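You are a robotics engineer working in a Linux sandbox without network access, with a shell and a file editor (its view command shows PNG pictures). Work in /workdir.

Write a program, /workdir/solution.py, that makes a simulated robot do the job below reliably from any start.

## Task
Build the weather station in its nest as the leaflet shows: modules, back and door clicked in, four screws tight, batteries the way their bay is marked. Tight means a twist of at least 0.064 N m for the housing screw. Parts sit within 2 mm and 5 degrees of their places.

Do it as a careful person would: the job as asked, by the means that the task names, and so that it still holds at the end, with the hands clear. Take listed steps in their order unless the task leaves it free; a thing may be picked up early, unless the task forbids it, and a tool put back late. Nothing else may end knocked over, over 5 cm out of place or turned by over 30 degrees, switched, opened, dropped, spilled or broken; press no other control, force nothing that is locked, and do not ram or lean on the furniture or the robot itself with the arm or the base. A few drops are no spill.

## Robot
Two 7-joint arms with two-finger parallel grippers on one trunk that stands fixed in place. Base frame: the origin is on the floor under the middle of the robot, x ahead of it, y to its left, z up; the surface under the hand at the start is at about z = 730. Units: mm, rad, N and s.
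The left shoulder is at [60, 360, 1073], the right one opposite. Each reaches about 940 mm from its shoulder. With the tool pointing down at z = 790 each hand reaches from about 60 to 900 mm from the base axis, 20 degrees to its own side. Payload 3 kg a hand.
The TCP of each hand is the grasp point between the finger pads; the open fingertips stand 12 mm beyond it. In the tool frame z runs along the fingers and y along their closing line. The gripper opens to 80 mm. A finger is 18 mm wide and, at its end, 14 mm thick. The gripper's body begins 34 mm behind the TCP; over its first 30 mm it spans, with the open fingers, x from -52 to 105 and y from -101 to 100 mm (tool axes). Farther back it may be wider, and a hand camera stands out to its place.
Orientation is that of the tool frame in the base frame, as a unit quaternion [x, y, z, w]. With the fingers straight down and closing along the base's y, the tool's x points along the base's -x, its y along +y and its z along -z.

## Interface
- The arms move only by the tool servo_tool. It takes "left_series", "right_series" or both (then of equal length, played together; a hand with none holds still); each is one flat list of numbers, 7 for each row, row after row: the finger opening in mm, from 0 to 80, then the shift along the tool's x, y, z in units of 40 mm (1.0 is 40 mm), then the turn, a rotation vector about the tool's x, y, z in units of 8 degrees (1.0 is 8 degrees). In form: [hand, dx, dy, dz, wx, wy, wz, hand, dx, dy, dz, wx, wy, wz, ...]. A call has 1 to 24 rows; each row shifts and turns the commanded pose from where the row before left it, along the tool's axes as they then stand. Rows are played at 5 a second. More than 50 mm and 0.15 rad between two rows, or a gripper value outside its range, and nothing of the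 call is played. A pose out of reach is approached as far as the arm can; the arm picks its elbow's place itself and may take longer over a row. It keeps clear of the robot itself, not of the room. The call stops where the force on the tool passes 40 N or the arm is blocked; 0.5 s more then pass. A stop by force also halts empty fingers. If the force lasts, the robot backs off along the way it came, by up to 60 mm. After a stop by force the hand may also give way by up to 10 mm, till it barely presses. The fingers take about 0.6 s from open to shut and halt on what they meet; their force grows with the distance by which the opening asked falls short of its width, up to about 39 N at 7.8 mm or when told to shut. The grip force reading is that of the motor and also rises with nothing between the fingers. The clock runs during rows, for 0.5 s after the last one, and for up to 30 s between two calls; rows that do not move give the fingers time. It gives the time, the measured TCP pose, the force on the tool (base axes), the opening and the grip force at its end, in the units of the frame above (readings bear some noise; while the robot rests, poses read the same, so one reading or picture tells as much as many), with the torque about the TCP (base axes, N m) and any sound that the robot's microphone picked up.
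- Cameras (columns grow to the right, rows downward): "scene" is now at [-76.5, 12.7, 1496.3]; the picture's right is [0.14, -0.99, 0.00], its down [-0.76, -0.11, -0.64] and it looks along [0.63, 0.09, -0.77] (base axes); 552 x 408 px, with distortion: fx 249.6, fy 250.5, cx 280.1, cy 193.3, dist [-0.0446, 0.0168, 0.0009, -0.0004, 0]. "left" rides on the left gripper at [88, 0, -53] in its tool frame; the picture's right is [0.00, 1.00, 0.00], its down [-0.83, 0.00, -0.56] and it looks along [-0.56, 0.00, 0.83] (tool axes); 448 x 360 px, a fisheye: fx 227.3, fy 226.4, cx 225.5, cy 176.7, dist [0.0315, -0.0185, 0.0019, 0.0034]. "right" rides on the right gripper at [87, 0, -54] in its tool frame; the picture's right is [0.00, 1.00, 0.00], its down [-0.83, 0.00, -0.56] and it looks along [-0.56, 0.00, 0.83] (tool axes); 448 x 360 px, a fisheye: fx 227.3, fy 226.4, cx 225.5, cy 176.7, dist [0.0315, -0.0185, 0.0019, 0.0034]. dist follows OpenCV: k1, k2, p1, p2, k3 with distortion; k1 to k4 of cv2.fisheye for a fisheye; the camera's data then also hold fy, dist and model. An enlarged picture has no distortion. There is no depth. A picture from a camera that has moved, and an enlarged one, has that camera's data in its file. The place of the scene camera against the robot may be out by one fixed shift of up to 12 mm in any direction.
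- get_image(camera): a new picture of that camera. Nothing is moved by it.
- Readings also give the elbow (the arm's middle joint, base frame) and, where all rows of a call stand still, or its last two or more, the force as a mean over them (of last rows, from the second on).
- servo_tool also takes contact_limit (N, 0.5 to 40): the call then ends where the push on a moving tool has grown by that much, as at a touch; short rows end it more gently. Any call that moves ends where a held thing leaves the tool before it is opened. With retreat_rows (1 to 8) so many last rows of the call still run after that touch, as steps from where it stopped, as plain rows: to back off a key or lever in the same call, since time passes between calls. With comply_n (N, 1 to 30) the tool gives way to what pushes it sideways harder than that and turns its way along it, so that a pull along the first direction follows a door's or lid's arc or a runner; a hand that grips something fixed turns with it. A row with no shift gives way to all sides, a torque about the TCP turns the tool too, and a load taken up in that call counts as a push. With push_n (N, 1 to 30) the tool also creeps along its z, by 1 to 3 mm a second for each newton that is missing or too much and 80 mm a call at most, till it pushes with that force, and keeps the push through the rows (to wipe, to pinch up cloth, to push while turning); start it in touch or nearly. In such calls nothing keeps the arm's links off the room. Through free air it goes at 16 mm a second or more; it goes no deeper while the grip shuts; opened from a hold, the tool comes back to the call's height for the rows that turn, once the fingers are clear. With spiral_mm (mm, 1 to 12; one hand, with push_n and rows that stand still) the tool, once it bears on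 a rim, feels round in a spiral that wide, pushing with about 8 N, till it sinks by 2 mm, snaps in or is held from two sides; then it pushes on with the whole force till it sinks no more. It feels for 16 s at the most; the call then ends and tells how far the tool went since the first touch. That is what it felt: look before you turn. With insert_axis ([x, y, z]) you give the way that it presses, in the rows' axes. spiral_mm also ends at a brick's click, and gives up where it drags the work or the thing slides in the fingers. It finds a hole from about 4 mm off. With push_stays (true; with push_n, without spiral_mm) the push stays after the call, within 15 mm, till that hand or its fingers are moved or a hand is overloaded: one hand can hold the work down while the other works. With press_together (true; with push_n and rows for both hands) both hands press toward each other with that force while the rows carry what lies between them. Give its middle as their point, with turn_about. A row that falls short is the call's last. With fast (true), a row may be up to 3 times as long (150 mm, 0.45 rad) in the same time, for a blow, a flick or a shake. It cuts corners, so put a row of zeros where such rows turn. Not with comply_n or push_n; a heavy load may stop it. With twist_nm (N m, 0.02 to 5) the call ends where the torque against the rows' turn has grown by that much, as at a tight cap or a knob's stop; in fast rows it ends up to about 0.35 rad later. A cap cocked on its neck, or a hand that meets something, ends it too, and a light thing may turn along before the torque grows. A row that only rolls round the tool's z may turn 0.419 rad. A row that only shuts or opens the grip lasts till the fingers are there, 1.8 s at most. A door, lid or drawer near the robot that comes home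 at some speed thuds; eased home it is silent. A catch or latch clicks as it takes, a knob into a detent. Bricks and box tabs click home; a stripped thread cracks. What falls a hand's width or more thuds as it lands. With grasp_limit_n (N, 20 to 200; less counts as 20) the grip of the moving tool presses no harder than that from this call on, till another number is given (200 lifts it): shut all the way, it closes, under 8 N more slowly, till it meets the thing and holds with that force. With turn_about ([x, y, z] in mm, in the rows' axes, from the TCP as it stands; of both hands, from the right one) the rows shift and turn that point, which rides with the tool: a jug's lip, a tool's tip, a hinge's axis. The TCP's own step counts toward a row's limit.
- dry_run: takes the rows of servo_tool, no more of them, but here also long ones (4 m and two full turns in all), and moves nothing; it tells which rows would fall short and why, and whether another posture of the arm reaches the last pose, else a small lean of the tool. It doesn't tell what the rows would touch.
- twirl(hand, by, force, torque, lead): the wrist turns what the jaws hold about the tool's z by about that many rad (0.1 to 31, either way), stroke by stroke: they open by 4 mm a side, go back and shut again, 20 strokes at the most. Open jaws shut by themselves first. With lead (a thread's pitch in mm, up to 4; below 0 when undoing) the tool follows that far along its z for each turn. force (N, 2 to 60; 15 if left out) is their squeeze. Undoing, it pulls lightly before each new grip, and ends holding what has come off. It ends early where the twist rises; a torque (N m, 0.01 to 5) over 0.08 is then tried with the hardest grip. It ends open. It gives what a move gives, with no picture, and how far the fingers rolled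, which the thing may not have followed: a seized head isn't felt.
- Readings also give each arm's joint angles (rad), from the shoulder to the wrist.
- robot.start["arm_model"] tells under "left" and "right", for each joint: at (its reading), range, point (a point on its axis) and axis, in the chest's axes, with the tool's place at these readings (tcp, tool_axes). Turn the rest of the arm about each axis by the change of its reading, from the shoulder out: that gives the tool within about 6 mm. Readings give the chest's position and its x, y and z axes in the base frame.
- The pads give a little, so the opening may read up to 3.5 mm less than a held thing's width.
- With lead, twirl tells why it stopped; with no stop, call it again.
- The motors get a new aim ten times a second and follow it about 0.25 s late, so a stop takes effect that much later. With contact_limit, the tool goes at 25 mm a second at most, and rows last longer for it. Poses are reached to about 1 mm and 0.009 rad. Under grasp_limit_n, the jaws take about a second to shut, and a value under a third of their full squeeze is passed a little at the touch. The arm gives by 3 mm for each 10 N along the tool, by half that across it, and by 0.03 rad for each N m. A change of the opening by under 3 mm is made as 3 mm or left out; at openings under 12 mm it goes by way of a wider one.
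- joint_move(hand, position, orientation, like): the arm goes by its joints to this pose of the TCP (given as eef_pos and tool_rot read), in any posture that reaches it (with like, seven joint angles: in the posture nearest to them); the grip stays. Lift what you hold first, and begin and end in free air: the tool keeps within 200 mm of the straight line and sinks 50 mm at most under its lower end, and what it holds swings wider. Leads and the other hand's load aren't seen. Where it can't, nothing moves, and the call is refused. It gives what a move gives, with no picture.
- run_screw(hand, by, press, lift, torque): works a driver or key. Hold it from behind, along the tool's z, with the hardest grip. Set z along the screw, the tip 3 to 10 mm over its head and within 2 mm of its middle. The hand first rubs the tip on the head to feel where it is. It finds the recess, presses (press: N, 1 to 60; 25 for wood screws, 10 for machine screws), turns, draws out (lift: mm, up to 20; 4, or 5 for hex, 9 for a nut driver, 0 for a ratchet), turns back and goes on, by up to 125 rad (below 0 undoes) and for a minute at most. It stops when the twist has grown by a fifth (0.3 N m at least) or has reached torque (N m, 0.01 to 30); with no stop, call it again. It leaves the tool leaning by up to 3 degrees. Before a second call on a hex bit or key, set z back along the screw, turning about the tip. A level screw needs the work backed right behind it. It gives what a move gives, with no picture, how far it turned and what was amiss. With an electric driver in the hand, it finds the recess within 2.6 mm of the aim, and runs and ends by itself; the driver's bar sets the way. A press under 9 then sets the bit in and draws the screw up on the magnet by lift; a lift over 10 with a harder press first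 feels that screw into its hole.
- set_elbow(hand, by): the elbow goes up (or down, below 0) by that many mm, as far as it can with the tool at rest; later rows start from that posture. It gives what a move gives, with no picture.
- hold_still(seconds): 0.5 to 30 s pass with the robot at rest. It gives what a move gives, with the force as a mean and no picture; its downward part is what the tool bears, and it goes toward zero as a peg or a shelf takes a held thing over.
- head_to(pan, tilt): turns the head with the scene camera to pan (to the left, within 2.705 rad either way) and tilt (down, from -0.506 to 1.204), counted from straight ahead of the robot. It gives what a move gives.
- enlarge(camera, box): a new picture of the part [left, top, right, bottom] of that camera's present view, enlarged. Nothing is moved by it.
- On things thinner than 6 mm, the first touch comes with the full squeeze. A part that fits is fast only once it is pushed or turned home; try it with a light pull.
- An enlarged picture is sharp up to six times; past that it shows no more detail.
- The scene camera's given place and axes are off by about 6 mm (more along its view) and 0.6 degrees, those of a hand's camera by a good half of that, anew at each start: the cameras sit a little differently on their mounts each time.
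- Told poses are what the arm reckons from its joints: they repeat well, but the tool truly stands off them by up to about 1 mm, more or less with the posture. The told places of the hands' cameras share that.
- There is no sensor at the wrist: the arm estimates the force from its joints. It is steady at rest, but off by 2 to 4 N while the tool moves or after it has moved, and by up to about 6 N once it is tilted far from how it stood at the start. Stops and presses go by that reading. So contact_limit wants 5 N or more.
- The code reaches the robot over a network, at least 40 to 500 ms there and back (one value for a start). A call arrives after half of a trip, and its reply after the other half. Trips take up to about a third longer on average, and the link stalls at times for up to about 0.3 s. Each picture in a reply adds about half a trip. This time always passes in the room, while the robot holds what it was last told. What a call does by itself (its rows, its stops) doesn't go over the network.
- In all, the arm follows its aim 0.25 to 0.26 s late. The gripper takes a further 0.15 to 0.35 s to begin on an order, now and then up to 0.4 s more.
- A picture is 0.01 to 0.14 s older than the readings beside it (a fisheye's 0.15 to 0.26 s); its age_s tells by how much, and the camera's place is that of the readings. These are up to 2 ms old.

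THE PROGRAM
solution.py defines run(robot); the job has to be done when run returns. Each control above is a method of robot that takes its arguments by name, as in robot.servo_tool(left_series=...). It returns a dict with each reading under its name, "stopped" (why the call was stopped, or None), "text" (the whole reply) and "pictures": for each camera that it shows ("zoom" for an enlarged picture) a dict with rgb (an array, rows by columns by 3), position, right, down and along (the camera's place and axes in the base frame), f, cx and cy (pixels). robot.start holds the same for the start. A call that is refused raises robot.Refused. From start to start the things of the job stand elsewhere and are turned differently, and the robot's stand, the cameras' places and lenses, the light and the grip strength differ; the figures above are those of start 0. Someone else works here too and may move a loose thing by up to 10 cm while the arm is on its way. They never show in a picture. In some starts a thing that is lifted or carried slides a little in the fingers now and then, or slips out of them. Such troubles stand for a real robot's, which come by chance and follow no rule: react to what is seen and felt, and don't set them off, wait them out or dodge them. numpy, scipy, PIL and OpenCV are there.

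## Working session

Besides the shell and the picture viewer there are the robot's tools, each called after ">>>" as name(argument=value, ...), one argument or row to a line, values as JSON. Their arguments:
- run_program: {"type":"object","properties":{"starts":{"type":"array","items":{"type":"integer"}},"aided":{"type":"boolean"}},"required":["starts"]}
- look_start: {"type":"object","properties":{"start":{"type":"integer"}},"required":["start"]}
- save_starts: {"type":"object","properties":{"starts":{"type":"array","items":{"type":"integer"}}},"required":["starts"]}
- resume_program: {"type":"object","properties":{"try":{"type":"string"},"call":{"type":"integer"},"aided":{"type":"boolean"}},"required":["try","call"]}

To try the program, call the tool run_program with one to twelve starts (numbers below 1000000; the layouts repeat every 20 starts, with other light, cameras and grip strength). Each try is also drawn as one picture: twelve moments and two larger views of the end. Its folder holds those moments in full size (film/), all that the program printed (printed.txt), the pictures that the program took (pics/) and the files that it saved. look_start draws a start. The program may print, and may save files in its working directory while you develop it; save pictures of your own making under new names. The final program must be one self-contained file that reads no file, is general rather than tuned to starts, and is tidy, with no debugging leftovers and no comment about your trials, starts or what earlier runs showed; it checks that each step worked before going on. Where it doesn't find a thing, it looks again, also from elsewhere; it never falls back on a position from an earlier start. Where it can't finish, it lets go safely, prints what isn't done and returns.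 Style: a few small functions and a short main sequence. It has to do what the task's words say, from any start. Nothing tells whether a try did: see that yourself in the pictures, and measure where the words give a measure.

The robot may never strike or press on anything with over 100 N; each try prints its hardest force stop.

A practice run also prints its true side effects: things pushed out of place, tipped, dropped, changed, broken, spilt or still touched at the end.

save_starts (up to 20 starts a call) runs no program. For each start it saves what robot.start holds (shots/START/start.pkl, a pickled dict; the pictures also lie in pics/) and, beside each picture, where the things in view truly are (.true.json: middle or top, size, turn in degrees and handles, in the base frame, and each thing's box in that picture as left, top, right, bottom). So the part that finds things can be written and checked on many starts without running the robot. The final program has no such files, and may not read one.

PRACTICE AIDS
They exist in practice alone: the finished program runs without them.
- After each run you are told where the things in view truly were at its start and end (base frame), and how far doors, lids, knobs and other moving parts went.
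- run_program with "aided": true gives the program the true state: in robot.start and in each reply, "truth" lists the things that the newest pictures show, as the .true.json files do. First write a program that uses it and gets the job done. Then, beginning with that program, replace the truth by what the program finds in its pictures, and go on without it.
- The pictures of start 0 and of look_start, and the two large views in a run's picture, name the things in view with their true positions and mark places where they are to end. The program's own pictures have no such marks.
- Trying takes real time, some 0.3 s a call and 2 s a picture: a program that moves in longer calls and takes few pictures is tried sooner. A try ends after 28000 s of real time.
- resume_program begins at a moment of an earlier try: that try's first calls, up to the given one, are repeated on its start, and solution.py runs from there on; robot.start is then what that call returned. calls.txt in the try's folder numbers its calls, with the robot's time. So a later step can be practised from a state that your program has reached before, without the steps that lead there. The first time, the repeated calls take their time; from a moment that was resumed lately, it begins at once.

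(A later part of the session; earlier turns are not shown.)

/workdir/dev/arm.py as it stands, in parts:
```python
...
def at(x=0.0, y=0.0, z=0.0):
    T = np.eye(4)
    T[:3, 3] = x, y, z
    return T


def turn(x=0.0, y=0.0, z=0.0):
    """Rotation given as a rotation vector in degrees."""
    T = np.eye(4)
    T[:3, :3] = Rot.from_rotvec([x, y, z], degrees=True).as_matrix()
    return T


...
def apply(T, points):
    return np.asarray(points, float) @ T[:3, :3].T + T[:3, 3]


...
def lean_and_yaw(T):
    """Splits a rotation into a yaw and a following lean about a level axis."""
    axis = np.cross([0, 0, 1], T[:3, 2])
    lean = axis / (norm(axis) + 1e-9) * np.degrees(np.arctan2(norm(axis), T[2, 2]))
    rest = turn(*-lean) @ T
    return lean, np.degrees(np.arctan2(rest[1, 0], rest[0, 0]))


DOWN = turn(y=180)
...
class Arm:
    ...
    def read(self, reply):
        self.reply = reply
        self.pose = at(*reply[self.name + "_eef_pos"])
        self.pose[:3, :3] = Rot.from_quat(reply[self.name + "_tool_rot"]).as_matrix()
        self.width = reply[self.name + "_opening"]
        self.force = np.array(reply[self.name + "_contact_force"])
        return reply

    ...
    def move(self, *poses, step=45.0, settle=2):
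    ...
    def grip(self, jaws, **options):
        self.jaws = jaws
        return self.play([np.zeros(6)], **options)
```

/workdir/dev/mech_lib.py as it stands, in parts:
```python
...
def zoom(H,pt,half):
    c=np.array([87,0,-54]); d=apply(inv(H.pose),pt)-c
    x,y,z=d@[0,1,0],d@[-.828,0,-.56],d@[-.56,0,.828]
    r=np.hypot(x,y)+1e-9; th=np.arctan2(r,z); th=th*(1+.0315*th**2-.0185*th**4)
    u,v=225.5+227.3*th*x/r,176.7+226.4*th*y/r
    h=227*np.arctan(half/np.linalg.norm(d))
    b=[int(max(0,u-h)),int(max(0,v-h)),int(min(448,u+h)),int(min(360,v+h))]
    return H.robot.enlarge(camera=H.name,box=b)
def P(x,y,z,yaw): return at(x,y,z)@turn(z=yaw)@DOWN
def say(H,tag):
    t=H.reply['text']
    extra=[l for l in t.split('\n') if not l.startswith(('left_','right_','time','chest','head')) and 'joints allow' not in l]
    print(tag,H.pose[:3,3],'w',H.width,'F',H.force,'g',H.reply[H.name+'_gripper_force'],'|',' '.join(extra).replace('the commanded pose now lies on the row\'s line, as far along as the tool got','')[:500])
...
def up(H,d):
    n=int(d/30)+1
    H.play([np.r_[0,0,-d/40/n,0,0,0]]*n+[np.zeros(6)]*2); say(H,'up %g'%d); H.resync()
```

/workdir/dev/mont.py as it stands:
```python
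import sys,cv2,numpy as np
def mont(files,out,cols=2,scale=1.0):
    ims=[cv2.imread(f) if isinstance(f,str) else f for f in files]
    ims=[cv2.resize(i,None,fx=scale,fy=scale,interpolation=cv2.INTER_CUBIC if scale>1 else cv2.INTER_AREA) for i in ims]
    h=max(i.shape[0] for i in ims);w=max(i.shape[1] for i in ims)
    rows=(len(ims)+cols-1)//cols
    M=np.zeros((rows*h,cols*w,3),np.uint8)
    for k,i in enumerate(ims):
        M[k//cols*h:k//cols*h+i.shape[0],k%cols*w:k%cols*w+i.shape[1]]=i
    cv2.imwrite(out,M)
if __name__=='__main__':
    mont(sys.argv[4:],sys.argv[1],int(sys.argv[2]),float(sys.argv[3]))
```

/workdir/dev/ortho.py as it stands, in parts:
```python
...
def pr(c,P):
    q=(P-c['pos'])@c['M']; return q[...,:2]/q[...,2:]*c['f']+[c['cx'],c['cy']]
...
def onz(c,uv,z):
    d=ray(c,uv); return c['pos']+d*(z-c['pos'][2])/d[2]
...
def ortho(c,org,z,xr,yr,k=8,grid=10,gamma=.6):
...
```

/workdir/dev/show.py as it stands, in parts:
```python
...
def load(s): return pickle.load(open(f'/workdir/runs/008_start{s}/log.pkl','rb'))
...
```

```bash
cd /workdir; python3 - <<'E'
import pickle,json,glob
seen=set()
for s in (0,2,4,13):
    N,LOG,tr=pickle.load(open(f'runs/008_start{s}/log.pkl','rb'))
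    for t in tr:
        if 'driver' in t['name'] and s not in seen: seen.add(s); print(s,N,t)
E
cat > dev/t.py <<'E'
def run(robot):
    L,R=Arm(robot,'left'),Arm(robot,'right')
    r=robot.servo_tool(left_series=[0.]*21,right_series=[0.]*21); r=robot.hold_still(seconds=1)
    print('GRIP',r['left_gripper_force'],r['right_gripper_force'])
E
cat dev/arm.py dev/t.py > solution.py
```

```text
4 [668. -25. 745.] {'name': 'cross screwdriver', 'centre': [518.0, -110.0, 753.0], 'size': [204.0, 34.0, 31.0], 'yaw': -90.0, 'tilt': 0, 'foot_top_z': [738.0, 769.0], 'handles': [[518.0, -53.0, 753.0]]}
```

>>> run_program(
  starts=[0,1,2,4,5,6,8,11],
  aided=true,
)

```text
start 0: the program ran to its end; ended at 4 s after 2 calls; force stops 0; side effects: none; picture: runs/024_start0/film.png
truly, at the start (base frame, mm): display glass middle [466.0, 350.0, 747.0], turned -90.0 degrees; backlight panel middle [550.0, 350.0, 747.0], turned -90.0 degrees; speaker middle [563.0, -278.0, 745.0], turned -109.0 degrees; main board middle [668.0, -195.0, 752.0], turned -90.0 degrees; key block middle [606.0, -220.0, 749.0], turned 24.0 degrees; radio module middle [673.0, -63.0, 745.0], turned -158.0 degrees; pressure module middle [626.0, -79.0, 744.0], turned 35.0 degrees; station back housing middle [668.0, 355.0, 750.0], turned -90.0 degrees; housing screw middle [461.0, -21.0, 741.0], turned 53.0 degrees; housing screw middle [472.0, 28.0, 741.0], turned 149.0 degrees; housing screw middle [484.0, -34.0, 741.0], turned 178.0 degrees; battery door middle [483.0, -160.0, 749.0], turned -90.0 degrees; black and copper battery middle [477.0, -90.0, 745.0], turned 123.0 degrees; black and copper battery middle [619.0, -320.0, 745.0], turned 78.0 degrees; screw rack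 middle [468.0, 150.0, 743.0], turned 0.0 degrees; glass rest middle [508.0, 350.0, 742.0], turned -90.0 degrees
truly, at the end (base frame, mm): display glass middle [466.0, 350.0, 747.0], turned -90.0 degrees; backlight panel middle [550.0, 350.0, 747.0], turned -90.0 degrees; speaker middle [563.0, -278.0, 745.0], turned -109.0 degrees; main board middle [668.0, -195.0, 752.0], turned -90.0 degrees; key block middle [606.0, -220.0, 749.0], turned 24.0 degrees; radio module middle [673.0, -63.0, 745.0], turned -158.0 degrees; pressure module middle [626.0, -79.0, 744.0], turned 35.0 degrees; station back housing middle [668.0, 355.0, 750.0], turned -90.0 degrees; housing screw middle [461.0, -21.0, 741.0], turned 53.0 degrees; housing screw middle [472.0, 28.0, 741.0], turned 149.0 degrees; housing screw middle [484.0, -34.0, 741.0], turned 178.0 degrees; battery door middle [483.0, -160.0, 749.0], turned -90.0 degrees; black and copper battery middle [477.0, -90.0, 745.0], turned 123.0 degrees; black and copper battery middle [619.0, -320.0, 745.0], turned 78.0 degrees; screw rack middle [468.0, 150.0, 743.0], turned 0.0 degrees; glass rest middle [508.0, 350.0, 742.0], turned -90.0 degrees
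GRIP 28.3 30.2

start 1: the program ran to its end; ended at 4 s after 2 calls; force stops 0; side effects: none; picture: runs/024_start1/film.png
truly, at the start (base frame, mm): display glass middle [516.0, 350.0, 747.0], turned -90.0 degrees; backlight panel middle [600.0, 350.0, 747.0], turned -90.0 degrees; speaker middle [590.0, -265.0, 745.0], turned 125.0 degrees; main board middle [718.0, -195.0, 752.0], turned -90.0 degrees; key block middle [623.0, -225.0, 749.0], turned -90.0 degrees; radio module middle [516.0, -68.0, 745.0], turned 117.0 degrees; pressure module middle [794.0, -195.0, 737.0], turned 163.0 degrees; station back housing middle [718.0, 355.0, 750.0], turned -90.0 degrees; housing screw middle [518.0, 201.0, 750.0], turned -90.0 degrees; battery door middle [533.0, -160.0, 749.0], turned -90.0 degrees; black and copper battery middle [603.0, -329.0, 745.0], turned 155.0 degrees; black and copper battery middle [725.0, -62.0, 745.0], turned 65.0 degrees; cover rest middle [533.0, -160.0, 742.0], turned -90.0 degrees; battery cradle middle [523.0, -265.0, 742.0], turned -90.0 degrees; circuit board rest middle [718.0, -195.0, 742.0], turned -90.0 degrees; glass rest middle [558.0, 350.0, 742.0], turned -90.0 degrees
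truly, at the end (base frame, mm): display glass middle [516.0, 350.0, 747.0], turned -90.0 degrees; backlight panel middle [600.0, 350.0, 747.0], turned -90.0 degrees; speaker middle [590.0, -265.0, 745.0], turned 125.0 degrees; main board middle [718.0, -195.0, 752.0], turned -90.0 degrees; key block middle [623.0, -225.0, 749.0], turned -90.0 degrees; radio module middle [516.0, -68.0, 745.0], turned 117.0 degrees; pressure module middle [794.0, -195.0, 737.0], turned 163.0 degrees; station back housing middle [718.0, 355.0, 750.0], turned -90.0 degrees; housing screw middle [518.0, 201.0, 750.0], turned -90.0 degrees; housing screw middle [518.0, 167.0, 750.0], turned -90.0 degrees; battery door middle [533.0, -160.0, 749.0], turned -90.0 degrees; black and copper battery middle [603.0, -329.0, 745.0], turned 155.0 degrees; black and copper battery middle [725.0, -62.0, 745.0], turned 65.0 degrees; cover rest middle [533.0, -160.0, 742.0], turned -90.0 degrees; battery cradle middle [523.0, -265.0, 742.0], turned -90.0 degrees; circuit board rest middle [718.0, -195.0, 742.0], turned -90.0 degrees
GRIP 24.4 21.4

start 2: the program ran to its end; ended at 4 s after 2 calls; force stops 0; side effects: none; picture: runs/024_start2/film.png
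truly, at the start (base frame, mm): display glass middle [416.0, 300.0, 747.0], turned -90.0 degrees; backlight panel middle [500.0, 300.0, 747.0], turned -90.0 degrees; speaker middle [506.0, -340.0, 745.0], turned 28.0 degrees; main board middle [618.0, -245.0, 752.0], turned -90.0 degrees; key block middle [531.0, -260.0, 749.0], turned -80.0 degrees; radio module middle [406.0, -400.0, 741.0], turned 6.0 degrees; pressure module middle [374.0, -392.0, 737.0], turned -179.0 degrees; station back housing middle [670.0, 335.0, 747.0], turned 8.0 degrees; housing screw middle [436.0, -50.0, 741.0], turned 97.0 degrees; housing screw middle [418.0, 117.0, 750.0], turned -90.0 degrees; housing screw middle [442.0, 31.0, 741.0], turned 162.0 degrees; housing screw middle [411.0, -52.0, 741.0], turned -157.0 degrees; battery door middle [433.0, -210.0, 749.0], turned -90.0 degrees; black and copper battery middle [665.0, -108.0, 745.0], turned 3.0 degrees; black and copper battery middle [355.0, -204.0, 745.0], turned -46.0 degrees; battery cradle middle [423.0, -315.0, 742.0], turned -90.0 degrees
truly, at the end (base frame, mm): display glass middle [416.0, 300.0, 747.0], turned -90.0 degrees; backlight panel middle [500.0, 300.0, 747.0], turned -90.0 degrees; speaker middle [506.0, -340.0, 745.0], turned 28.0 degrees; main board middle [618.0, -245.0, 752.0], turned -90.0 degrees; key block middle [531.0, -260.0, 749.0], turned -80.0 degrees; radio module middle [406.0, -400.0, 741.0], turned 6.0 degrees; pressure module middle [374.0, -392.0, 737.0], turned -179.0 degrees; station back housing middle [670.0, 335.0, 747.0], turned 8.0 degrees; housing screw middle [436.0, -50.0, 741.0], turned 97.0 degrees; housing screw middle [418.0, 117.0, 750.0], turned -90.0 degrees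; housing screw middle [442.0, 31.0, 741.0], turned 162.0 degrees; housing screw middle [411.0, -52.0, 741.0], turned -157.0 degrees; battery door middle [433.0, -210.0, 749.0], turned -90.0 degrees; black and copper battery middle [665.0, -108.0, 745.0], turned 3.0 degrees; black and copper battery middle [355.0, -204.0, 745.0], turned -46.0 degrees; battery cradle middle [423.0, -315.0, 742.0], turned -90.0 degrees
GRIP 24.9 25.2

start 4: the program ran to its end; ended at 4 s after 2 calls; force stops 0; side effects: none; picture: runs/024_start4/film.png
truly, at the start (base frame, mm): display glass middle [566.0, 250.0, 747.0], turned -90.0 degrees; backlight panel middle [650.0, 250.0, 747.0], turned -90.0 degrees; speaker middle [673.0, -385.0, 745.0], turned -90.0 degrees; main board middle [768.0, -295.0, 752.0], turned -90.0 degrees; key block middle [644.0, -337.0, 749.0], turned -179.0 degrees; radio module middle [799.0, -1.0, 745.0], turned -24.0 degrees; pressure module middle [781.0, -404.0, 744.0], turned 37.0 degrees; station back housing middle [768.0, 255.0, 750.0], turned -90.0 degrees; battery door middle [583.0, -260.0, 749.0], turned -90.0 degrees; black and copper battery middle [706.0, -259.0, 745.0], turned 107.0 degrees; black and copper battery middle [584.0, -423.0, 745.0], turned 148.0 degrees; cover rest middle [583.0, -260.0, 742.0], turned -90.0 degrees; battery cradle middle [573.0, -365.0, 742.0], turned -90.0 degrees; cross screwdriver middle [518.0, -110.0, 753.0], turned -90.0 degrees; screw rack middle [568.0, 50.0, 743.0], turned 0.0 degrees; glass rest middle [608.0, 250.0, 742.0], turned -90.0 degrees
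truly, at the end (base frame, mm): display glass middle [566.0, 250.0, 747.0], turned -90.0 degrees; backlight panel middle [650.0, 250.0, 747.0], turned -90.0 degrees; speaker middle [673.0, -385.0, 745.0], turned -90.0 degrees; main board middle [768.0, -295.0, 752.0], turned -90.0 degrees; key block middle [644.0, -337.0, 749.0], turned -179.0 degrees; radio module middle [799.0, -1.0, 745.0], turned -24.0 degrees; pressure module middle [781.0, -404.0, 744.0], turned 37.0 degrees; station back housing middle [768.0, 255.0, 750.0], turned -90.0 degrees; battery door middle [583.0, -260.0, 749.0], turned -90.0 degrees; black and copper battery middle [706.0, -259.0, 745.0], turned 107.0 degrees; black and copper battery middle [584.0, -423.0, 745.0], turned 148.0 degrees; cover rest middle [583.0, -260.0, 742.0], turned -90.0 degrees; battery cradle middle [573.0, -365.0, 742.0], turned -90.0 degrees; cross screwdriver middle [518.0, -110.0, 753.0], turned -90.0 degrees; screw rack middle [568.0, 50.0, 743.0], turned 0.0 degrees; glass rest middle [608.0, 250.0, 742.0], turned -90.0 degrees
GRIP 27.9 28.2

start 5: the program ran to its end; ended at 4 s after 2 calls; force stops 0; side effects: none; picture: runs/024_start5/film.png
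truly, at the start (base frame, mm): display glass middle [566.0, 200.0, 747.0], turned -90.0 degrees; backlight panel middle [650.0, 200.0, 747.0], turned -90.0 degrees; speaker middle [701.0, -419.0, 745.0], turned 100.0 degrees; main board middle [768.0, -345.0, 752.0], turned -90.0 degrees; key block middle [673.0, -375.0, 749.0], turned -90.0 degrees; radio module middle [806.0, -80.0, 745.0], turned -81.0 degrees; pressure module middle [630.0, -497.0, 736.0], turned -70.0 degrees; station back housing middle [830.0, 264.0, 748.0], turned 176.0 degrees; battery door middle [583.0, -310.0, 749.0], turned -90.0 degrees; black and copper battery middle [633.0, -320.0, 745.0], turned -115.0 degrees; black and copper battery middle [524.0, -315.0, 745.0], turned 122.0 degrees; battery cradle middle [573.0, -415.0, 742.0], turned -90.0 degrees; screw rack middle [568.0, 0.0, 743.0], turned 0.0 degrees; cover rest middle [583.0, -310.0, 742.0], turned -90.0 degrees; cross screwdriver middle [518.0, -160.0, 753.0], turned -90.0 degrees; station front housing middle [668.0, -75.0, 761.0], turned -90.0 degrees
truly, at the end (base frame, mm): display glass middle [566.0, 200.0, 747.0], turned -90.0 degrees; backlight panel middle [650.0, 200.0, 747.0], turned -90.0 degrees; speaker middle [701.0, -419.0, 745.0], turned 100.0 degrees; main board middle [768.0, -345.0, 752.0], turned -90.0 degrees; key block middle [673.0, -375.0, 749.0], turned -90.0 degrees; radio module middle [806.0, -80.0, 745.0], turned -81.0 degrees; pressure module middle [630.0, -497.0, 736.0], turned -70.0 degrees; station back housing middle [830.0, 264.0, 748.0], turned 176.0 degrees; battery door middle [583.0, -310.0, 749.0], turned -90.0 degrees; black and copper battery middle [633.0, -320.0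, 745.0], turned -115.0 degrees; black and copper battery middle [524.0, -315.0, 745.0], turned 122.0 degrees; battery cradle middle [573.0, -415.0, 742.0], turned -90.0 degrees; screw rack middle [568.0, 0.0, 743.0], turned 0.0 degrees; cover rest middle [583.0, -310.0, 742.0], turned -90.0 degrees; cross screwdriver middle [518.0, -160.0, 753.0], turned -90.0 degrees; station front housing middle [668.0, -75.0, 761.0], turned -90.0 degrees
GRIP 25.0 24.6

start 6: the program ran to its end; ended at 4 s after 2 calls; force stops 0; side effects: none; picture: runs/024_start6/film.png
truly, at the start (base frame, mm): display glass middle [516.0, 250.0, 747.0], turned -90.0 degrees; backlight panel middle [600.0, 250.0, 747.0], turned -90.0 degrees; speaker middle [646.0, -362.0, 745.0], turned 107.0 degrees; main board middle [718.0, -295.0, 752.0], turned -90.0 degrees; key block middle [602.0, -357.0, 749.0], turned -32.0 degrees; radio module middle [785.0, -270.0, 743.0], turned 140.0 degrees; pressure module middle [430.0, -394.0, 744.0], turned 147.0 degrees; station back housing middle [718.0, 255.0, 750.0], turned -90.0 degrees; housing screw middle [518.0, 101.0, 750.0], turned -90.0 degrees; housing screw middle [509.0, -146.0, 741.0], turned 136.0 degrees; housing screw middle [535.0, -136.0, 741.0], turned -154.0 degrees; housing screw middle [507.0, -70.0, 741.0], turned -119.0 degrees; battery door middle [533.0, -260.0, 749.0], turned -90.0 degrees; black and copper battery middle [734.0, -152.0, 745.0], turned -158.0 degrees; black and copper battery middle [577.0, -465.0, 737.0], turned 128.0 degrees; cover rest middle [533.0, -260.0, 742.0], turned -90.0 degrees
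truly, at the end (base frame, mm): display glass middle [516.0, 250.0, 747.0], turned -90.0 degrees; backlight panel middle [600.0, 250.0, 747.0], turned -90.0 degrees; speaker middle [646.0, -362.0, 745.0], turned 107.0 degrees; main board middle [718.0, -295.0, 752.0], turned -90.0 degrees; key block middle [602.0, -357.0, 749.0], turned -32.0 degrees; radio module middle [785.0, -270.0, 743.0], turned 140.0 degrees; pressure module middle [430.0, -394.0, 744.0], turned 147.0 degrees; station back housing middle [718.0, 255.0, 750.0], turned -90.0 degrees; housing screw middle [518.0, 101.0, 750.0], turned -90.0 degrees; housing screw middle [509.0, -146.0, 741.0], turned 136.0 degrees; housing screw middle [535.0, -136.0, 741.0], turned -154.0 degrees; housing screw middle [507.0, -70.0, 741.0], turned -119.0 degrees; battery door middle [533.0, -260.0, 749.0], turned -90.0 degrees; black and copper battery middle [734.0, -152.0, 745.0], turned -158.0 degrees; black and copper battery middle [577.0, -465.0, 737.0], turned 128.0 degrees; cover rest middle [533.0, -260.0, 742.0], turned -90.0 degrees
GRIP 24.3 26.9

start 8: the program ran to its end; ended at 4 s after 2 calls; force stops 0; side effects: none; picture: runs/024_start8/film.png
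truly, at the start (base frame, mm): display glass middle [566.0, 200.0, 747.0], turned -90.0 degrees; backlight panel middle [650.0, 200.0, 747.0], turned -90.0 degrees; speaker middle [702.0, -443.0, 745.0], turned -71.0 degrees; main board middle [768.0, -345.0, 752.0], turned -90.0 degrees; key block middle [644.0, -380.0, 749.0], turned -76.0 degrees; radio module middle [799.0, -105.0, 745.0], turned 54.0 degrees; pressure module middle [506.0, -499.0, 737.0], turned 100.0 degrees; station back housing middle [768.0, 205.0, 750.0], turned -90.0 degrees; battery door middle [583.0, -310.0, 749.0], turned -90.0 degrees; black and copper battery middle [509.0, -356.0, 745.0], turned -130.0 degrees; black and copper battery middle [711.0, -389.0, 745.0], turned -88.0 degrees; screw rack middle [568.0, 0.0, 743.0], turned 0.0 degrees; battery cradle middle [573.0, -415.0, 742.0], turned -90.0 degrees; glass rest middle [608.0, 200.0, 742.0], turned -90.0 degrees; cover rest middle [583.0, -310.0, 742.0], turned -90.0 degrees; cross screwdriver middle [518.0, -160.0, 753.0], turned -90.0 degrees
truly, at the end (base frame, mm): display glass middle [566.0, 200.0, 747.0], turned -90.0 degrees; backlight panel middle [650.0, 200.0, 747.0], turned -90.0 degrees; speaker middle [702.0, -443.0, 745.0], turned -71.0 degrees; main board middle [768.0, -345.0, 752.0], turned -90.0 degrees; key block middle [644.0, -380.0, 749.0], turned -76.0 degrees; radio module middle [799.0, -105.0, 745.0], turned 54.0 degrees; pressure module middle [506.0, -499.0, 737.0], turned 100.0 degrees; station back housing middle [768.0, 205.0, 750.0], turned -90.0 degrees; battery door middle [583.0, -310.0, 749.0], turned -90.0 degrees; black and copper battery middle [509.0, -356.0, 745.0],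 turned -130.0 degrees; black and copper battery middle [711.0, -389.0, 745.0], turned -88.0 degrees; screw rack middle [568.0, 0.0, 743.0], turned 0.0 degrees; battery cradle middle [573.0, -415.0, 742.0], turned -90.0 degrees; glass rest middle [608.0, 200.0, 742.0], turned -90.0 degrees; cover rest middle [583.0, -310.0, 742.0], turned -90.0 degrees; cross screwdriver middle [518.0, -160.0, 753.0], turned -90.0 degrees
GRIP 24.0 24.2

start 11: the program ran to its end; ended at 4 s after 2 calls; force stops 0; side effects: none; picture: runs/024_start11/film.png
truly, at the start (base frame, mm): display glass middle [516.0, 350.0, 747.0], turned -90.0 degrees; backlight panel middle [600.0, 350.0, 747.0], turned -90.0 degrees; speaker middle [561.0, -217.0, 745.0], turned 8.0 degrees; main board middle [718.0, -195.0, 752.0], turned -90.0 degrees; key block middle [642.0, -266.0, 749.0], turned -128.0 degrees; radio module middle [443.0, -173.0, 745.0], turned 69.0 degrees; pressure module middle [531.0, -105.0, 744.0], turned -27.0 degrees; station back housing middle [718.0, 355.0, 750.0], turned -90.0 degrees; housing screw middle [535.0, 17.0, 741.0], turned -150.0 degrees; housing screw middle [518.0, 167.0, 750.0], turned -90.0 degrees; housing screw middle [543.0, 83.0, 741.0], turned -150.0 degrees; housing screw middle [517.0, 52.0, 741.0], turned 174.0 degrees; battery door middle [533.0, -160.0, 749.0], turned -90.0 degrees; black and copper battery middle [554.0, -349.0, 742.0], turned 61.0 degrees; black and copper battery middle [700.0, -307.0, 745.0], turned 67.0 degrees; screw rack middle [518.0, 150.0, 743.0], turned 0.0 degrees
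truly, at the end (base frame, mm): display glass middle [516.0, 350.0, 747.0], turned -90.0 degrees; backlight panel middle [600.0, 350.0, 747.0], turned -90.0 degrees; speaker middle [561.0, -217.0, 745.0], turned 8.0 degrees; main board middle [718.0, -195.0, 752.0], turned -90.0 degrees; key block middle [642.0, -266.0, 749.0], turned -128.0 degrees; radio module middle [443.0, -173.0, 745.0], turned 69.0 degrees; pressure module middle [531.0, -105.0, 744.0], turned -27.0 degrees; station back housing middle [718.0, 355.0, 750.0], turned -90.0 degrees; housing screw middle [535.0, 17.0, 741.0], turned -150.0 degrees; housing screw middle [543.0, 83.0, 741.0], turned -150.0 degrees; housing screw middle [517.0, 52.0, 741.0], turned 174.0 degrees; battery door middle [533.0, -160.0, 749.0], turned -90.0 degrees; black and copper battery middle [554.0, -349.0, 742.0], turned 61.0 degrees; black and copper battery middle [700.0, -307.0, 745.0], turned 67.0 degrees; screw rack middle [518.0, 150.0, 743.0], turned 0.0 degrees; station front housing middle [618.0, 75.0, 761.0], turned -90.0 degrees
GRIP 22.1 22.0
```

```bash
cd /workdir && cat > dev/t.py <<'E'
def trs(r):
    return [(t['name'],t['centre'],t['yaw'],t['tilt']) for t in r['truth'] if (t['name']=='housing screw' and t['centre'][2]>760) or 'driver' in t['name']]
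def run(robot):
    L,R=Arm(robot,'left'),Arm(robot,'right')
    X,Y=567,75
    try:
        L.grip(16); up(L,60); L.jaws=50; L.move(P(480,300,1050,-90))
        R.jaws=55; R.move(P(418,15,880,90)); print(trs(zoom(R,[418,-10,753],120))); R.move(P(418,15,790,90)); R.move(P(418,15,753.5,90),step=8); R.grip(0); say(R,'grip')
        R.move(P(418,15,930,90)); A=at(450,0,930)@turn(x=90)@turn(z=90)@DOWN; R.move(A); say(R,'level'); print(R.reply['right_joint angles'])
        L.move(P(450,0,1050,-90)); print(trs(zoom(L,[450,0,930],130))); L.move(P(450,0,1015,-90)); L.move(P(450,0,987,-90),step=8); say(L,'above'); print(trs(zoom(L,[450,0,930],100)))
        L.grip(0); say(L,'grip'); R.grip(55); say(L,'alone'); R.move(A@at(z=-60)); R.move(P(450,-300,950,90))
        print(trs(zoom(L,apply(L.pose,[0,0,100]),110))); zoom(L,apply(L.pose,[0,0,184]),20)
        x,y=X-18,Y+106
        L.move(P(x,y,990,-90)); L.move(P(x,y,979,-90)); print(trs(zoom(L,[x,y,790],20)))
    except Trouble as e: print(e); print(L.reply['text'][-500:]); print(R.reply['text'][-500:])
E
cat dev/arm.py dev/mech_lib.py dev/t.py > solution.py
```

```text
(no output)
```

>>> resume_program(
  try="018_start0",
  call=135,
  aided=true,
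)

```text
start 0: the program ran to its end; ended at 313 s after 24 calls; force stops 0; side effects: wx driver is still touched; picture: runs/025_start0/film.png
truly, at the start (base frame, mm): display glass middle [466.0, 350.0, 747.0], turned -90.0 degrees; backlight panel middle [550.0, 350.0, 747.0], turned -90.0 degrees; speaker middle [563.0, -278.0, 745.0], turned -109.0 degrees; main board middle [668.0, -195.0, 752.0], turned -90.0 degrees; key block middle [606.0, -220.0, 749.0], turned 24.0 degrees; radio module middle [673.0, -63.0, 745.0], turned -158.0 degrees; pressure module middle [626.0, -79.0, 744.0], turned 35.0 degrees; station back housing middle [668.0, 355.0, 750.0], turned -90.0 degrees; housing screw middle [461.0, -21.0, 741.0], turned 53.0 degrees; housing screw middle [472.0, 28.0, 741.0], turned 149.0 degrees; housing screw middle [484.0, -34.0, 741.0], turned 178.0 degrees; battery door middle [483.0, -160.0, 749.0], turned -90.0 degrees; black and copper battery middle [477.0, -90.0, 745.0], turned 123.0 degrees; black and copper battery middle [619.0, -320.0, 745.0], turned 78.0 degrees; screw rack middle [468.0, 150.0, 743.0], turned 0.0 degrees; glass rest middle [508.0, 350.0, 742.0], turned -90.0 degrees
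truly, at the end (base frame, mm): key block middle [568.0, 73.0, 770.0], turned 90.0 degrees; station back housing middle [567.0, 75.0, 768.0], turned -90.0 degrees; housing screw middle [549.0, 181.0, 780.0], turned -90.0 degrees; housing screw middle [461.0, -20.0, 741.0], turned 108.0 degrees; housing screw middle [471.0, 28.0, 741.0], turned -156.0 degrees; housing screw middle [484.0, -35.0, 741.0], turned -127.0 degrees; battery door middle [483.0, -160.0, 749.0], turned -90.0 degrees; black and copper battery middle [477.0, -90.0, 745.0], turned 124.0 degrees; black and copper battery middle [619.0, -320.0, 745.0], turned 78.0 degrees; cross screwdriver middle [549.0, 182.0, 899.0], turned -174.0 degrees; battery cradle middle [473.0, -265.0, 742.0], turned -90.0 degrees; screw rack middle [468.0, 150.0, 743.0], turned 0.0 degrees; cover rest middle [483.0, -160.0, 742.0], turned -90.0 degrees; station front housing middle [567.0, 75.0, 761.0], turned -90.0 degrees; assembly nest middle [567.0, 74.0, 746.0], turned -90.0 degrees; light blue kit board middle [548.0, 75.0, 734.0], turned -90.0 degrees
up 60 [548.8 180.9 857.1] w 16.1 F [-0.5  1.3 -1. ] g 0.0 | 
[('housing screw', [549.0, 181.0, 780.0], -90.0, 0), ('cross screwdriver', [418.0, -10.0, 753.0], -90.0, 0)]
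grip [418.3  14.8 753.6] w 27.9 F [-0.3  1.3 -1.5] g 39.1 | 
level [449.6   0.1 930.1] w 27.9 F [-2.5 -1.8  1.7] g 38.7 | 
[-0.155, 0.393, 0.559, 2.442, 1.861, 1.26, -2.866]
[('housing screw', [549.0, 181.0, 780.0], -90.0, 0), ('cross screwdriver', [450.0, 1.0, 906.0], -176.0, 90)]
above [451.1  -0.7 986.9] w 50.2 F [-1.5  0.8  0.4] g 0.0 | 
[('housing screw', [549.0, 181.0, 780.0], -90.0, 0), ('cross screwdriver', [450.0, 1.0, 907.0], -175.0, 90)]
grip [451.2  -0.7 987. ] w 32.8 F [-1.1  0.9  0.5] g 38.6 | 
alone [451.2  -0.7 987. ] w 32.8 F [-1.1  0.9  0.5] g 38.6 | 
[('housing screw', [549.0, 181.0, 780.0], -90.0, 0), ('cross screwdriver', [450.0, 1.0, 906.0], -174.0, 90)]
[('housing screw', [549.0, 181.0, 780.0], -90.0, 0), ('cross screwdriver', [549.0, 182.0, 898.0], -174.0, 90)]
```

```bash
cd /workdir && tail -1 runs/025_start0/calls.txt; python3 dev/mont.py dev/m.png 4 0.9 $(ls runs/025_start0/pics/*zoom.png | tail -n 6) $(ls runs/025_start0/film/*.png | tail -1)
```

```text
159 312.6 s enlarge
```

View /workdir/dev/m.png

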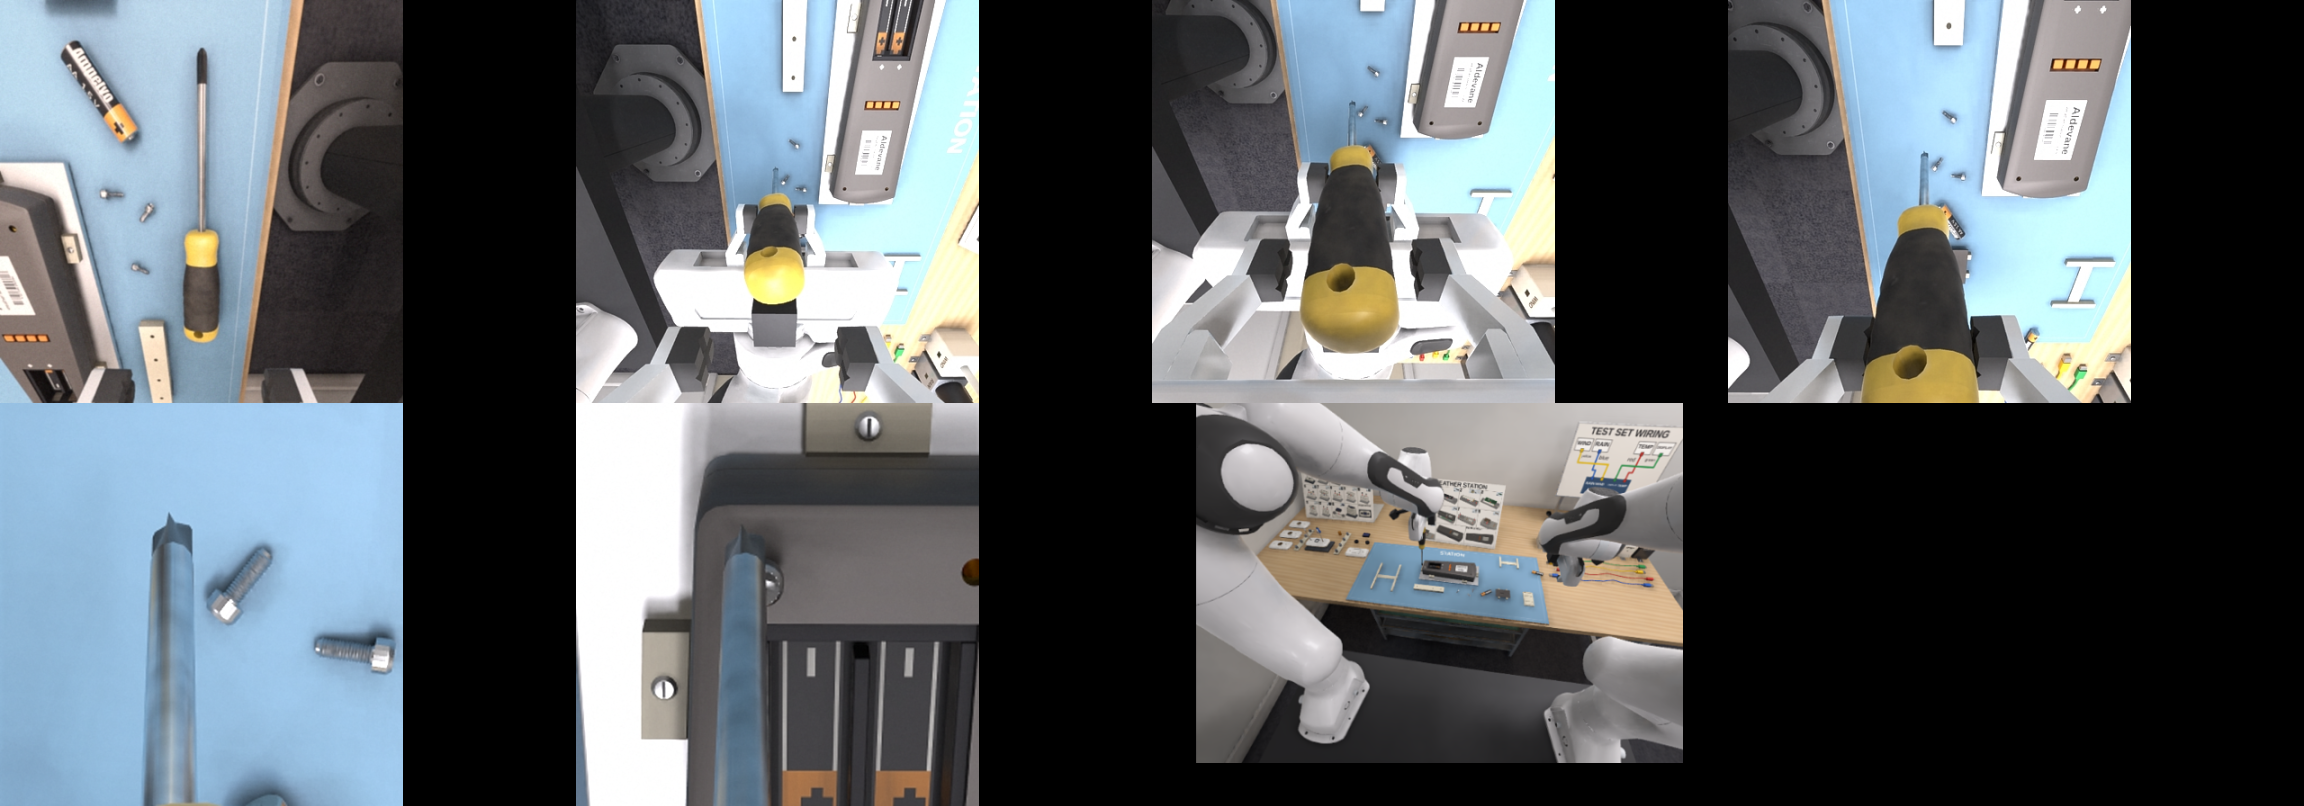

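```bash
cd /workdir && cat > dev/t.py <<'E'
def trs(r):
    return [(t['name'][-6:],t['centre'],t['yaw'],t['tilt']) for t in r['truth'] if (t['name']=='housing screw' and t['centre'][2]>760) or 'driver' in t['name']]
def run(robot):
    L,R=Arm(robot,'left'),Arm(robot,'right')
    X,Y=567,75
    x,y=X-18,Y+106
    L.jaws=0
    L.move(at(x=1.5,z=-2)@L.pose); print(trs(zoom(L,[x,y,790],20)))
    for k in range(5):
        t=L.reply['time']; L.read(robot.run_screw(hand='left',by=60,press=10,lift=4,torque=.09)); say(L,'run %.0f s'%(L.reply['time']-t)); print(lean_and_yaw(L.pose@DOWN),trs(zoom(L,[x,y,790],20)))
        if L.reply['stopped']: break
E
cat dev/arm.py dev/mech_lib.py dev/t.py > solution.py
```

```text
(no output)
```

>>> resume_program(
  try="025_start0",
  call=159,
  aided=true,
)

```text
start 0: the program ran to its end; ended at 345 s after 4 calls; force stops 0; side effects: wx driver is still touched; picture: runs/026_start0/film.png
truly, at the start (base frame, mm): display glass middle [466.0, 350.0, 747.0], turned -90.0 degrees; backlight panel middle [550.0, 350.0, 747.0], turned -90.0 degrees; speaker middle [563.0, -278.0, 745.0], turned -109.0 degrees; main board middle [668.0, -195.0, 752.0], turned -90.0 degrees; key block middle [606.0, -220.0, 749.0], turned 24.0 degrees; radio module middle [673.0, -63.0, 745.0], turned -158.0 degrees; pressure module middle [626.0, -79.0, 744.0], turned 35.0 degrees; station back housing middle [668.0, 355.0, 750.0], turned -90.0 degrees; housing screw middle [461.0, -21.0, 741.0], turned 53.0 degrees; housing screw middle [472.0, 28.0, 741.0], turned 149.0 degrees; housing screw middle [484.0, -34.0, 741.0], turned 178.0 degrees; battery door middle [483.0, -160.0, 749.0], turned -90.0 degrees; black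 and copper battery middle [477.0, -90.0, 745.0], turned 123.0 degrees; black and copper battery middle [619.0, -320.0, 745.0], turned 78.0 degrees; screw rack middle [468.0, 150.0, 743.0], turned 0.0 degrees; glass rest middle [508.0, 350.0, 742.0], turned -90.0 degrees
truly, at the end (base frame, mm): key block middle [568.0, 73.0, 770.0], turned 90.0 degrees; station back housing middle [567.0, 75.0, 768.0], turned -90.0 degrees; housing screw middle [549.0, 181.0, 780.0], turned -90.0 degrees; battery door middle [483.0, -160.0, 749.0], turned -90.0 degrees; black and copper battery middle [477.0, -90.0, 745.0], turned 124.0 degrees; black and copper battery middle [619.0, -320.0, 745.0], turned 78.0 degrees; cross screwdriver middle [552.0, 188.0, 869.0], turned -57.0 degrees; battery cradle middle [473.0, -265.0, 742.0], turned -90.0 degrees; screw rack middle [468.0, 150.0, 743.0], turned 0.0 degrees; station front housing middle [567.0, 75.0, 761.0], turned -90.0 degrees; assembly nest middle [567.0, 74.0, 746.0], turned -90.0 degrees; light blue kit board middle [548.0, 75.0, 734.0], turned -90.0 degrees; cover rest middle [483.0, -160.0, 742.0], turned -90.0 degrees; glass rest middle [508.0, 350.0, 742.0], turned -90.0 degrees; blue plug middle [624.0, -400.0, 736.0], turned 0.0 degrees; circuit board rest middle [668.0, -195.0, 742.0], turned -90.0 degrees
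[(' screw', [549.0, 181.0, 780.0], -90.0, 0), ('driver', [551.0, 182.0, 897.0], 1.0, 90)]
run 30 s [551.1 189.5 948.3] w 31.5 F [-0.2 -0.8 -2.9] g 39.1 | turned: 0.087 stopped: the bit has slid off the head
(array([-2.3, -0.2,  0. ]), np.float64(-74.15224063371238)) [(' screw', [549.0, 181.0, 780.0], -90.0, 0), ('driver', [552.0, 188.0, 869.0], -57.0, 89)]
```

```bash
cd /workdir && python3 dev/mont.py dev/m.png 4 1 $(ls runs/026_start0/pics/*zoom.png | tail -n 2) $(ls runs/026_start0/film/*.png | tail -1)
```

```text
(no output)
```

View /workdir/dev/m.png

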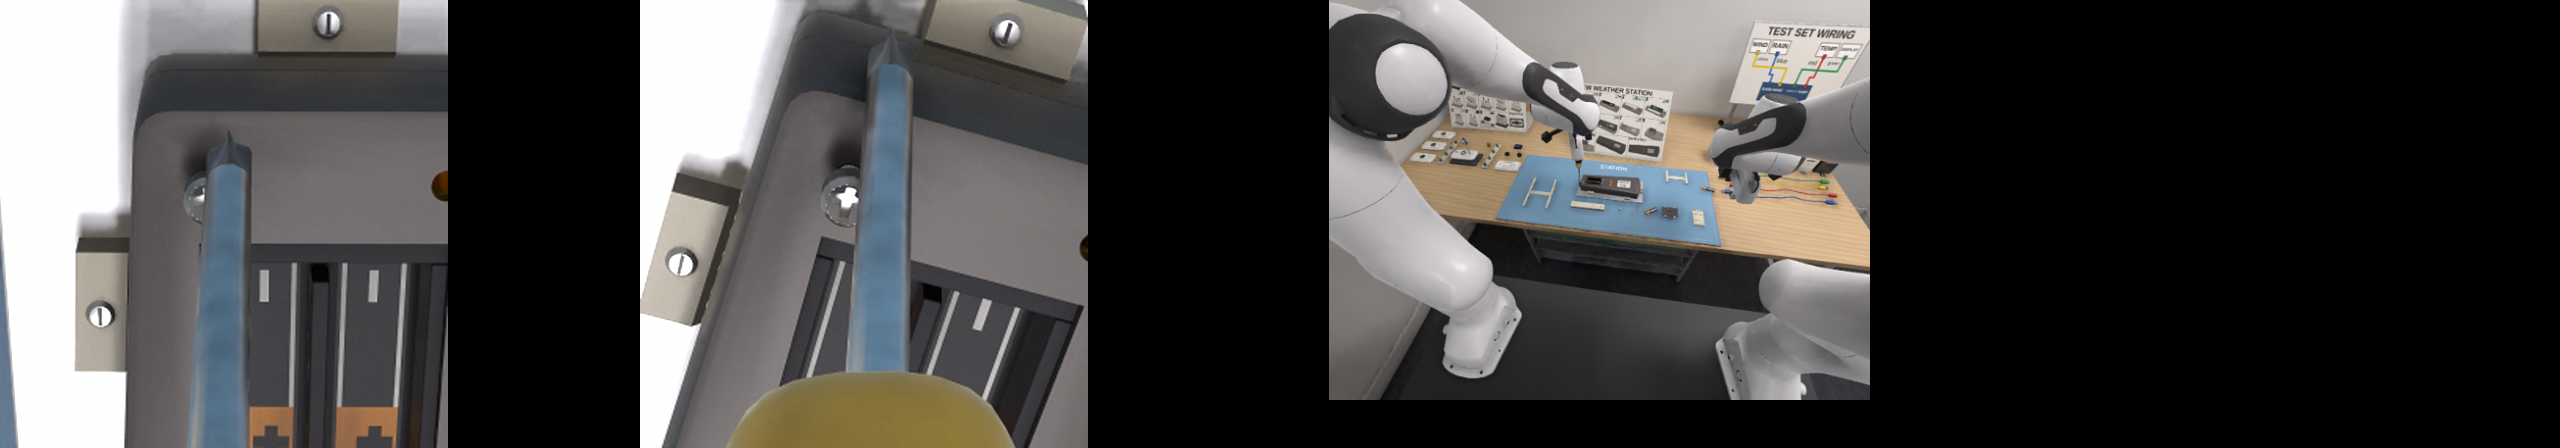

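```bash
cd /workdir && python3 - <<'E'
import sys,glob,numpy as np,cv2
sys.path.insert(0,'dev')
from ortho import *
np.set_printoptions(precision=1,suppress=True)
f=sorted(glob.glob('runs/026_start0/pics/*zoom.png'))[-2]
c=load(f,'left'); print(c['pos'],c['f'])
print('head',pr(c,np.array([549,181,788.])),'tip',pr(c,np.array([551,182,795.])),'top of shaft',pr(c,np.array([551,182,895.])))
for z in (785,788,791,795): print(z,onz(c,(206,203),z),onz(c,(229,160),z))
f0=sorted(glob.glob('runs/025_start0/pics/*zoom.png'))[-6]
c0=load(f0,'right')
im=ortho(c0,[418,-10],753.5,(-25,25),(-115,115),k=6)
a=cv2.resize(cv2.imread(f)[90:270,140:320],None,fx=4,fy=4,interpolation=cv2.INTER_CUBIC)
b=cv2.resize(cv2.imread(sorted(glob.glob('runs/025_start0/pics/*zoom.png'))[-2])[90:270,100:280],None,fx=4,fy=4,interpolation=cv2.INTER_CUBIC)
top=np.hstack([a,b]); M=np.zeros((720+im.shape[0],1440,3),np.uint8); M[:720]=top; M[720:,:im.shape[1]]=im
cv2.imwrite('dev/m.png',M)
E
```

```text
[ 554.4  261.4 1028.8] 1671.3
head [205.2 199.5] tip [218.2 208.7] top of shaft [205.1 566.5]
785 [549.1 179.5 785. ] [552.5 185.9 785. ]
788 [549.1 180.5 788. ] [552.5 186.8 788. ]
791 [549.2 181.5 791. ] [552.5 187.7 791. ]
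795 [549.3 182.8 795. ] [552.6 189.  795. ]
```

View /workdir/dev/m.png

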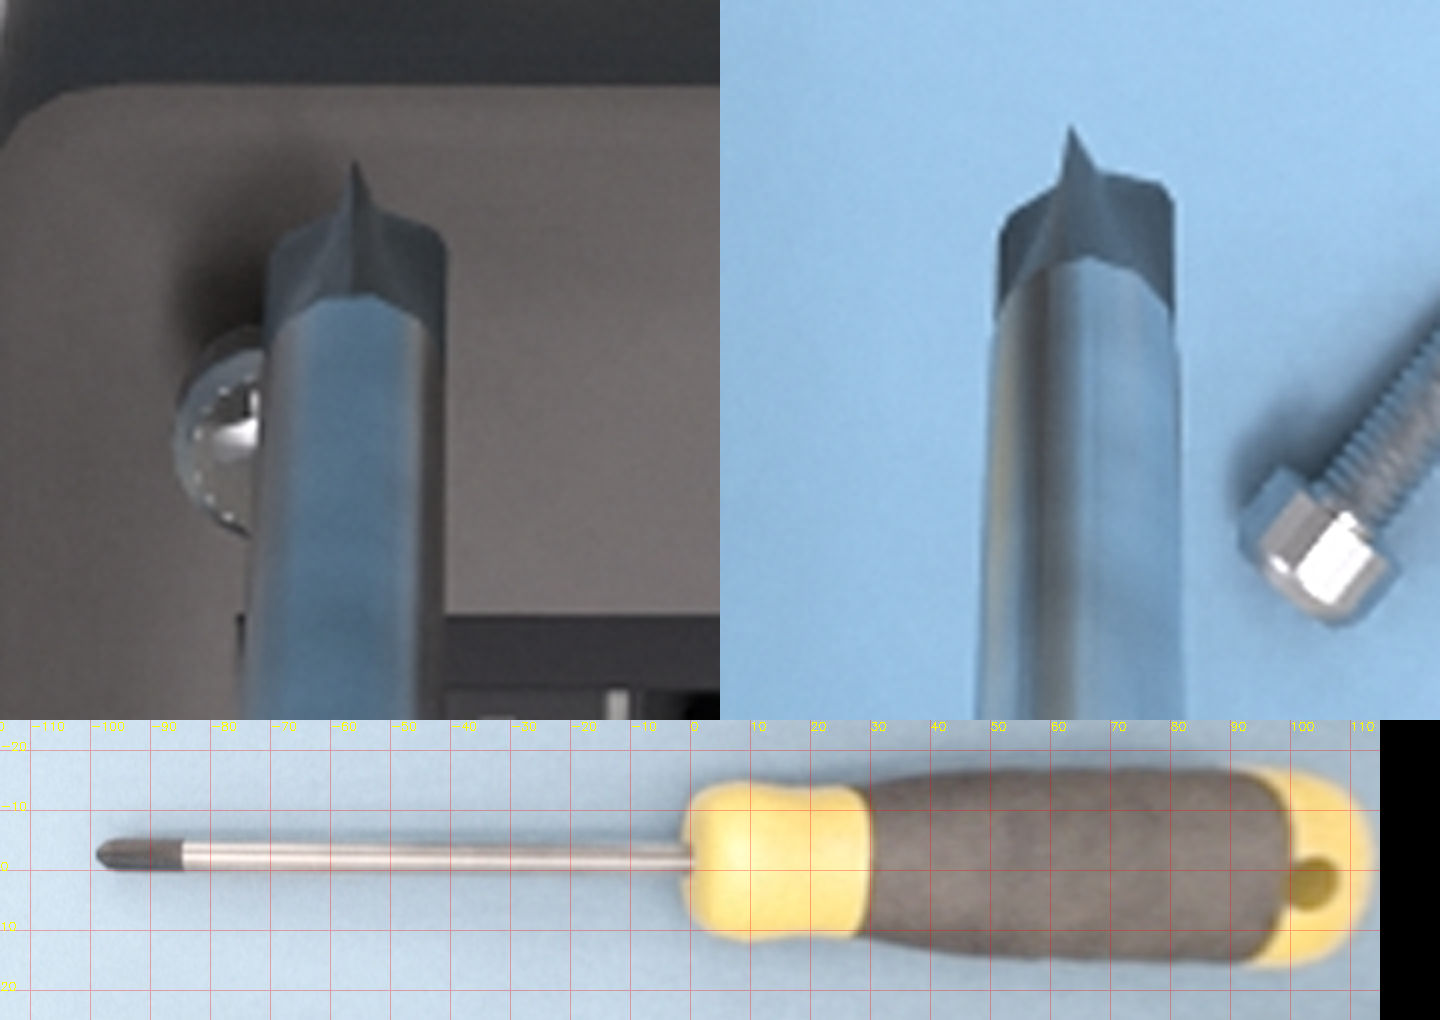

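```bash
cd /workdir && sed -i 's/L.move(at(x=1.5,z=-2)@L.pose)/L.move(at(x=-1.8,y=-7,z=-2)@L.pose)/' dev/t.py && cat dev/arm.py dev/mech_lib.py dev/t.py > solution.py
```

```text
(no output)
```

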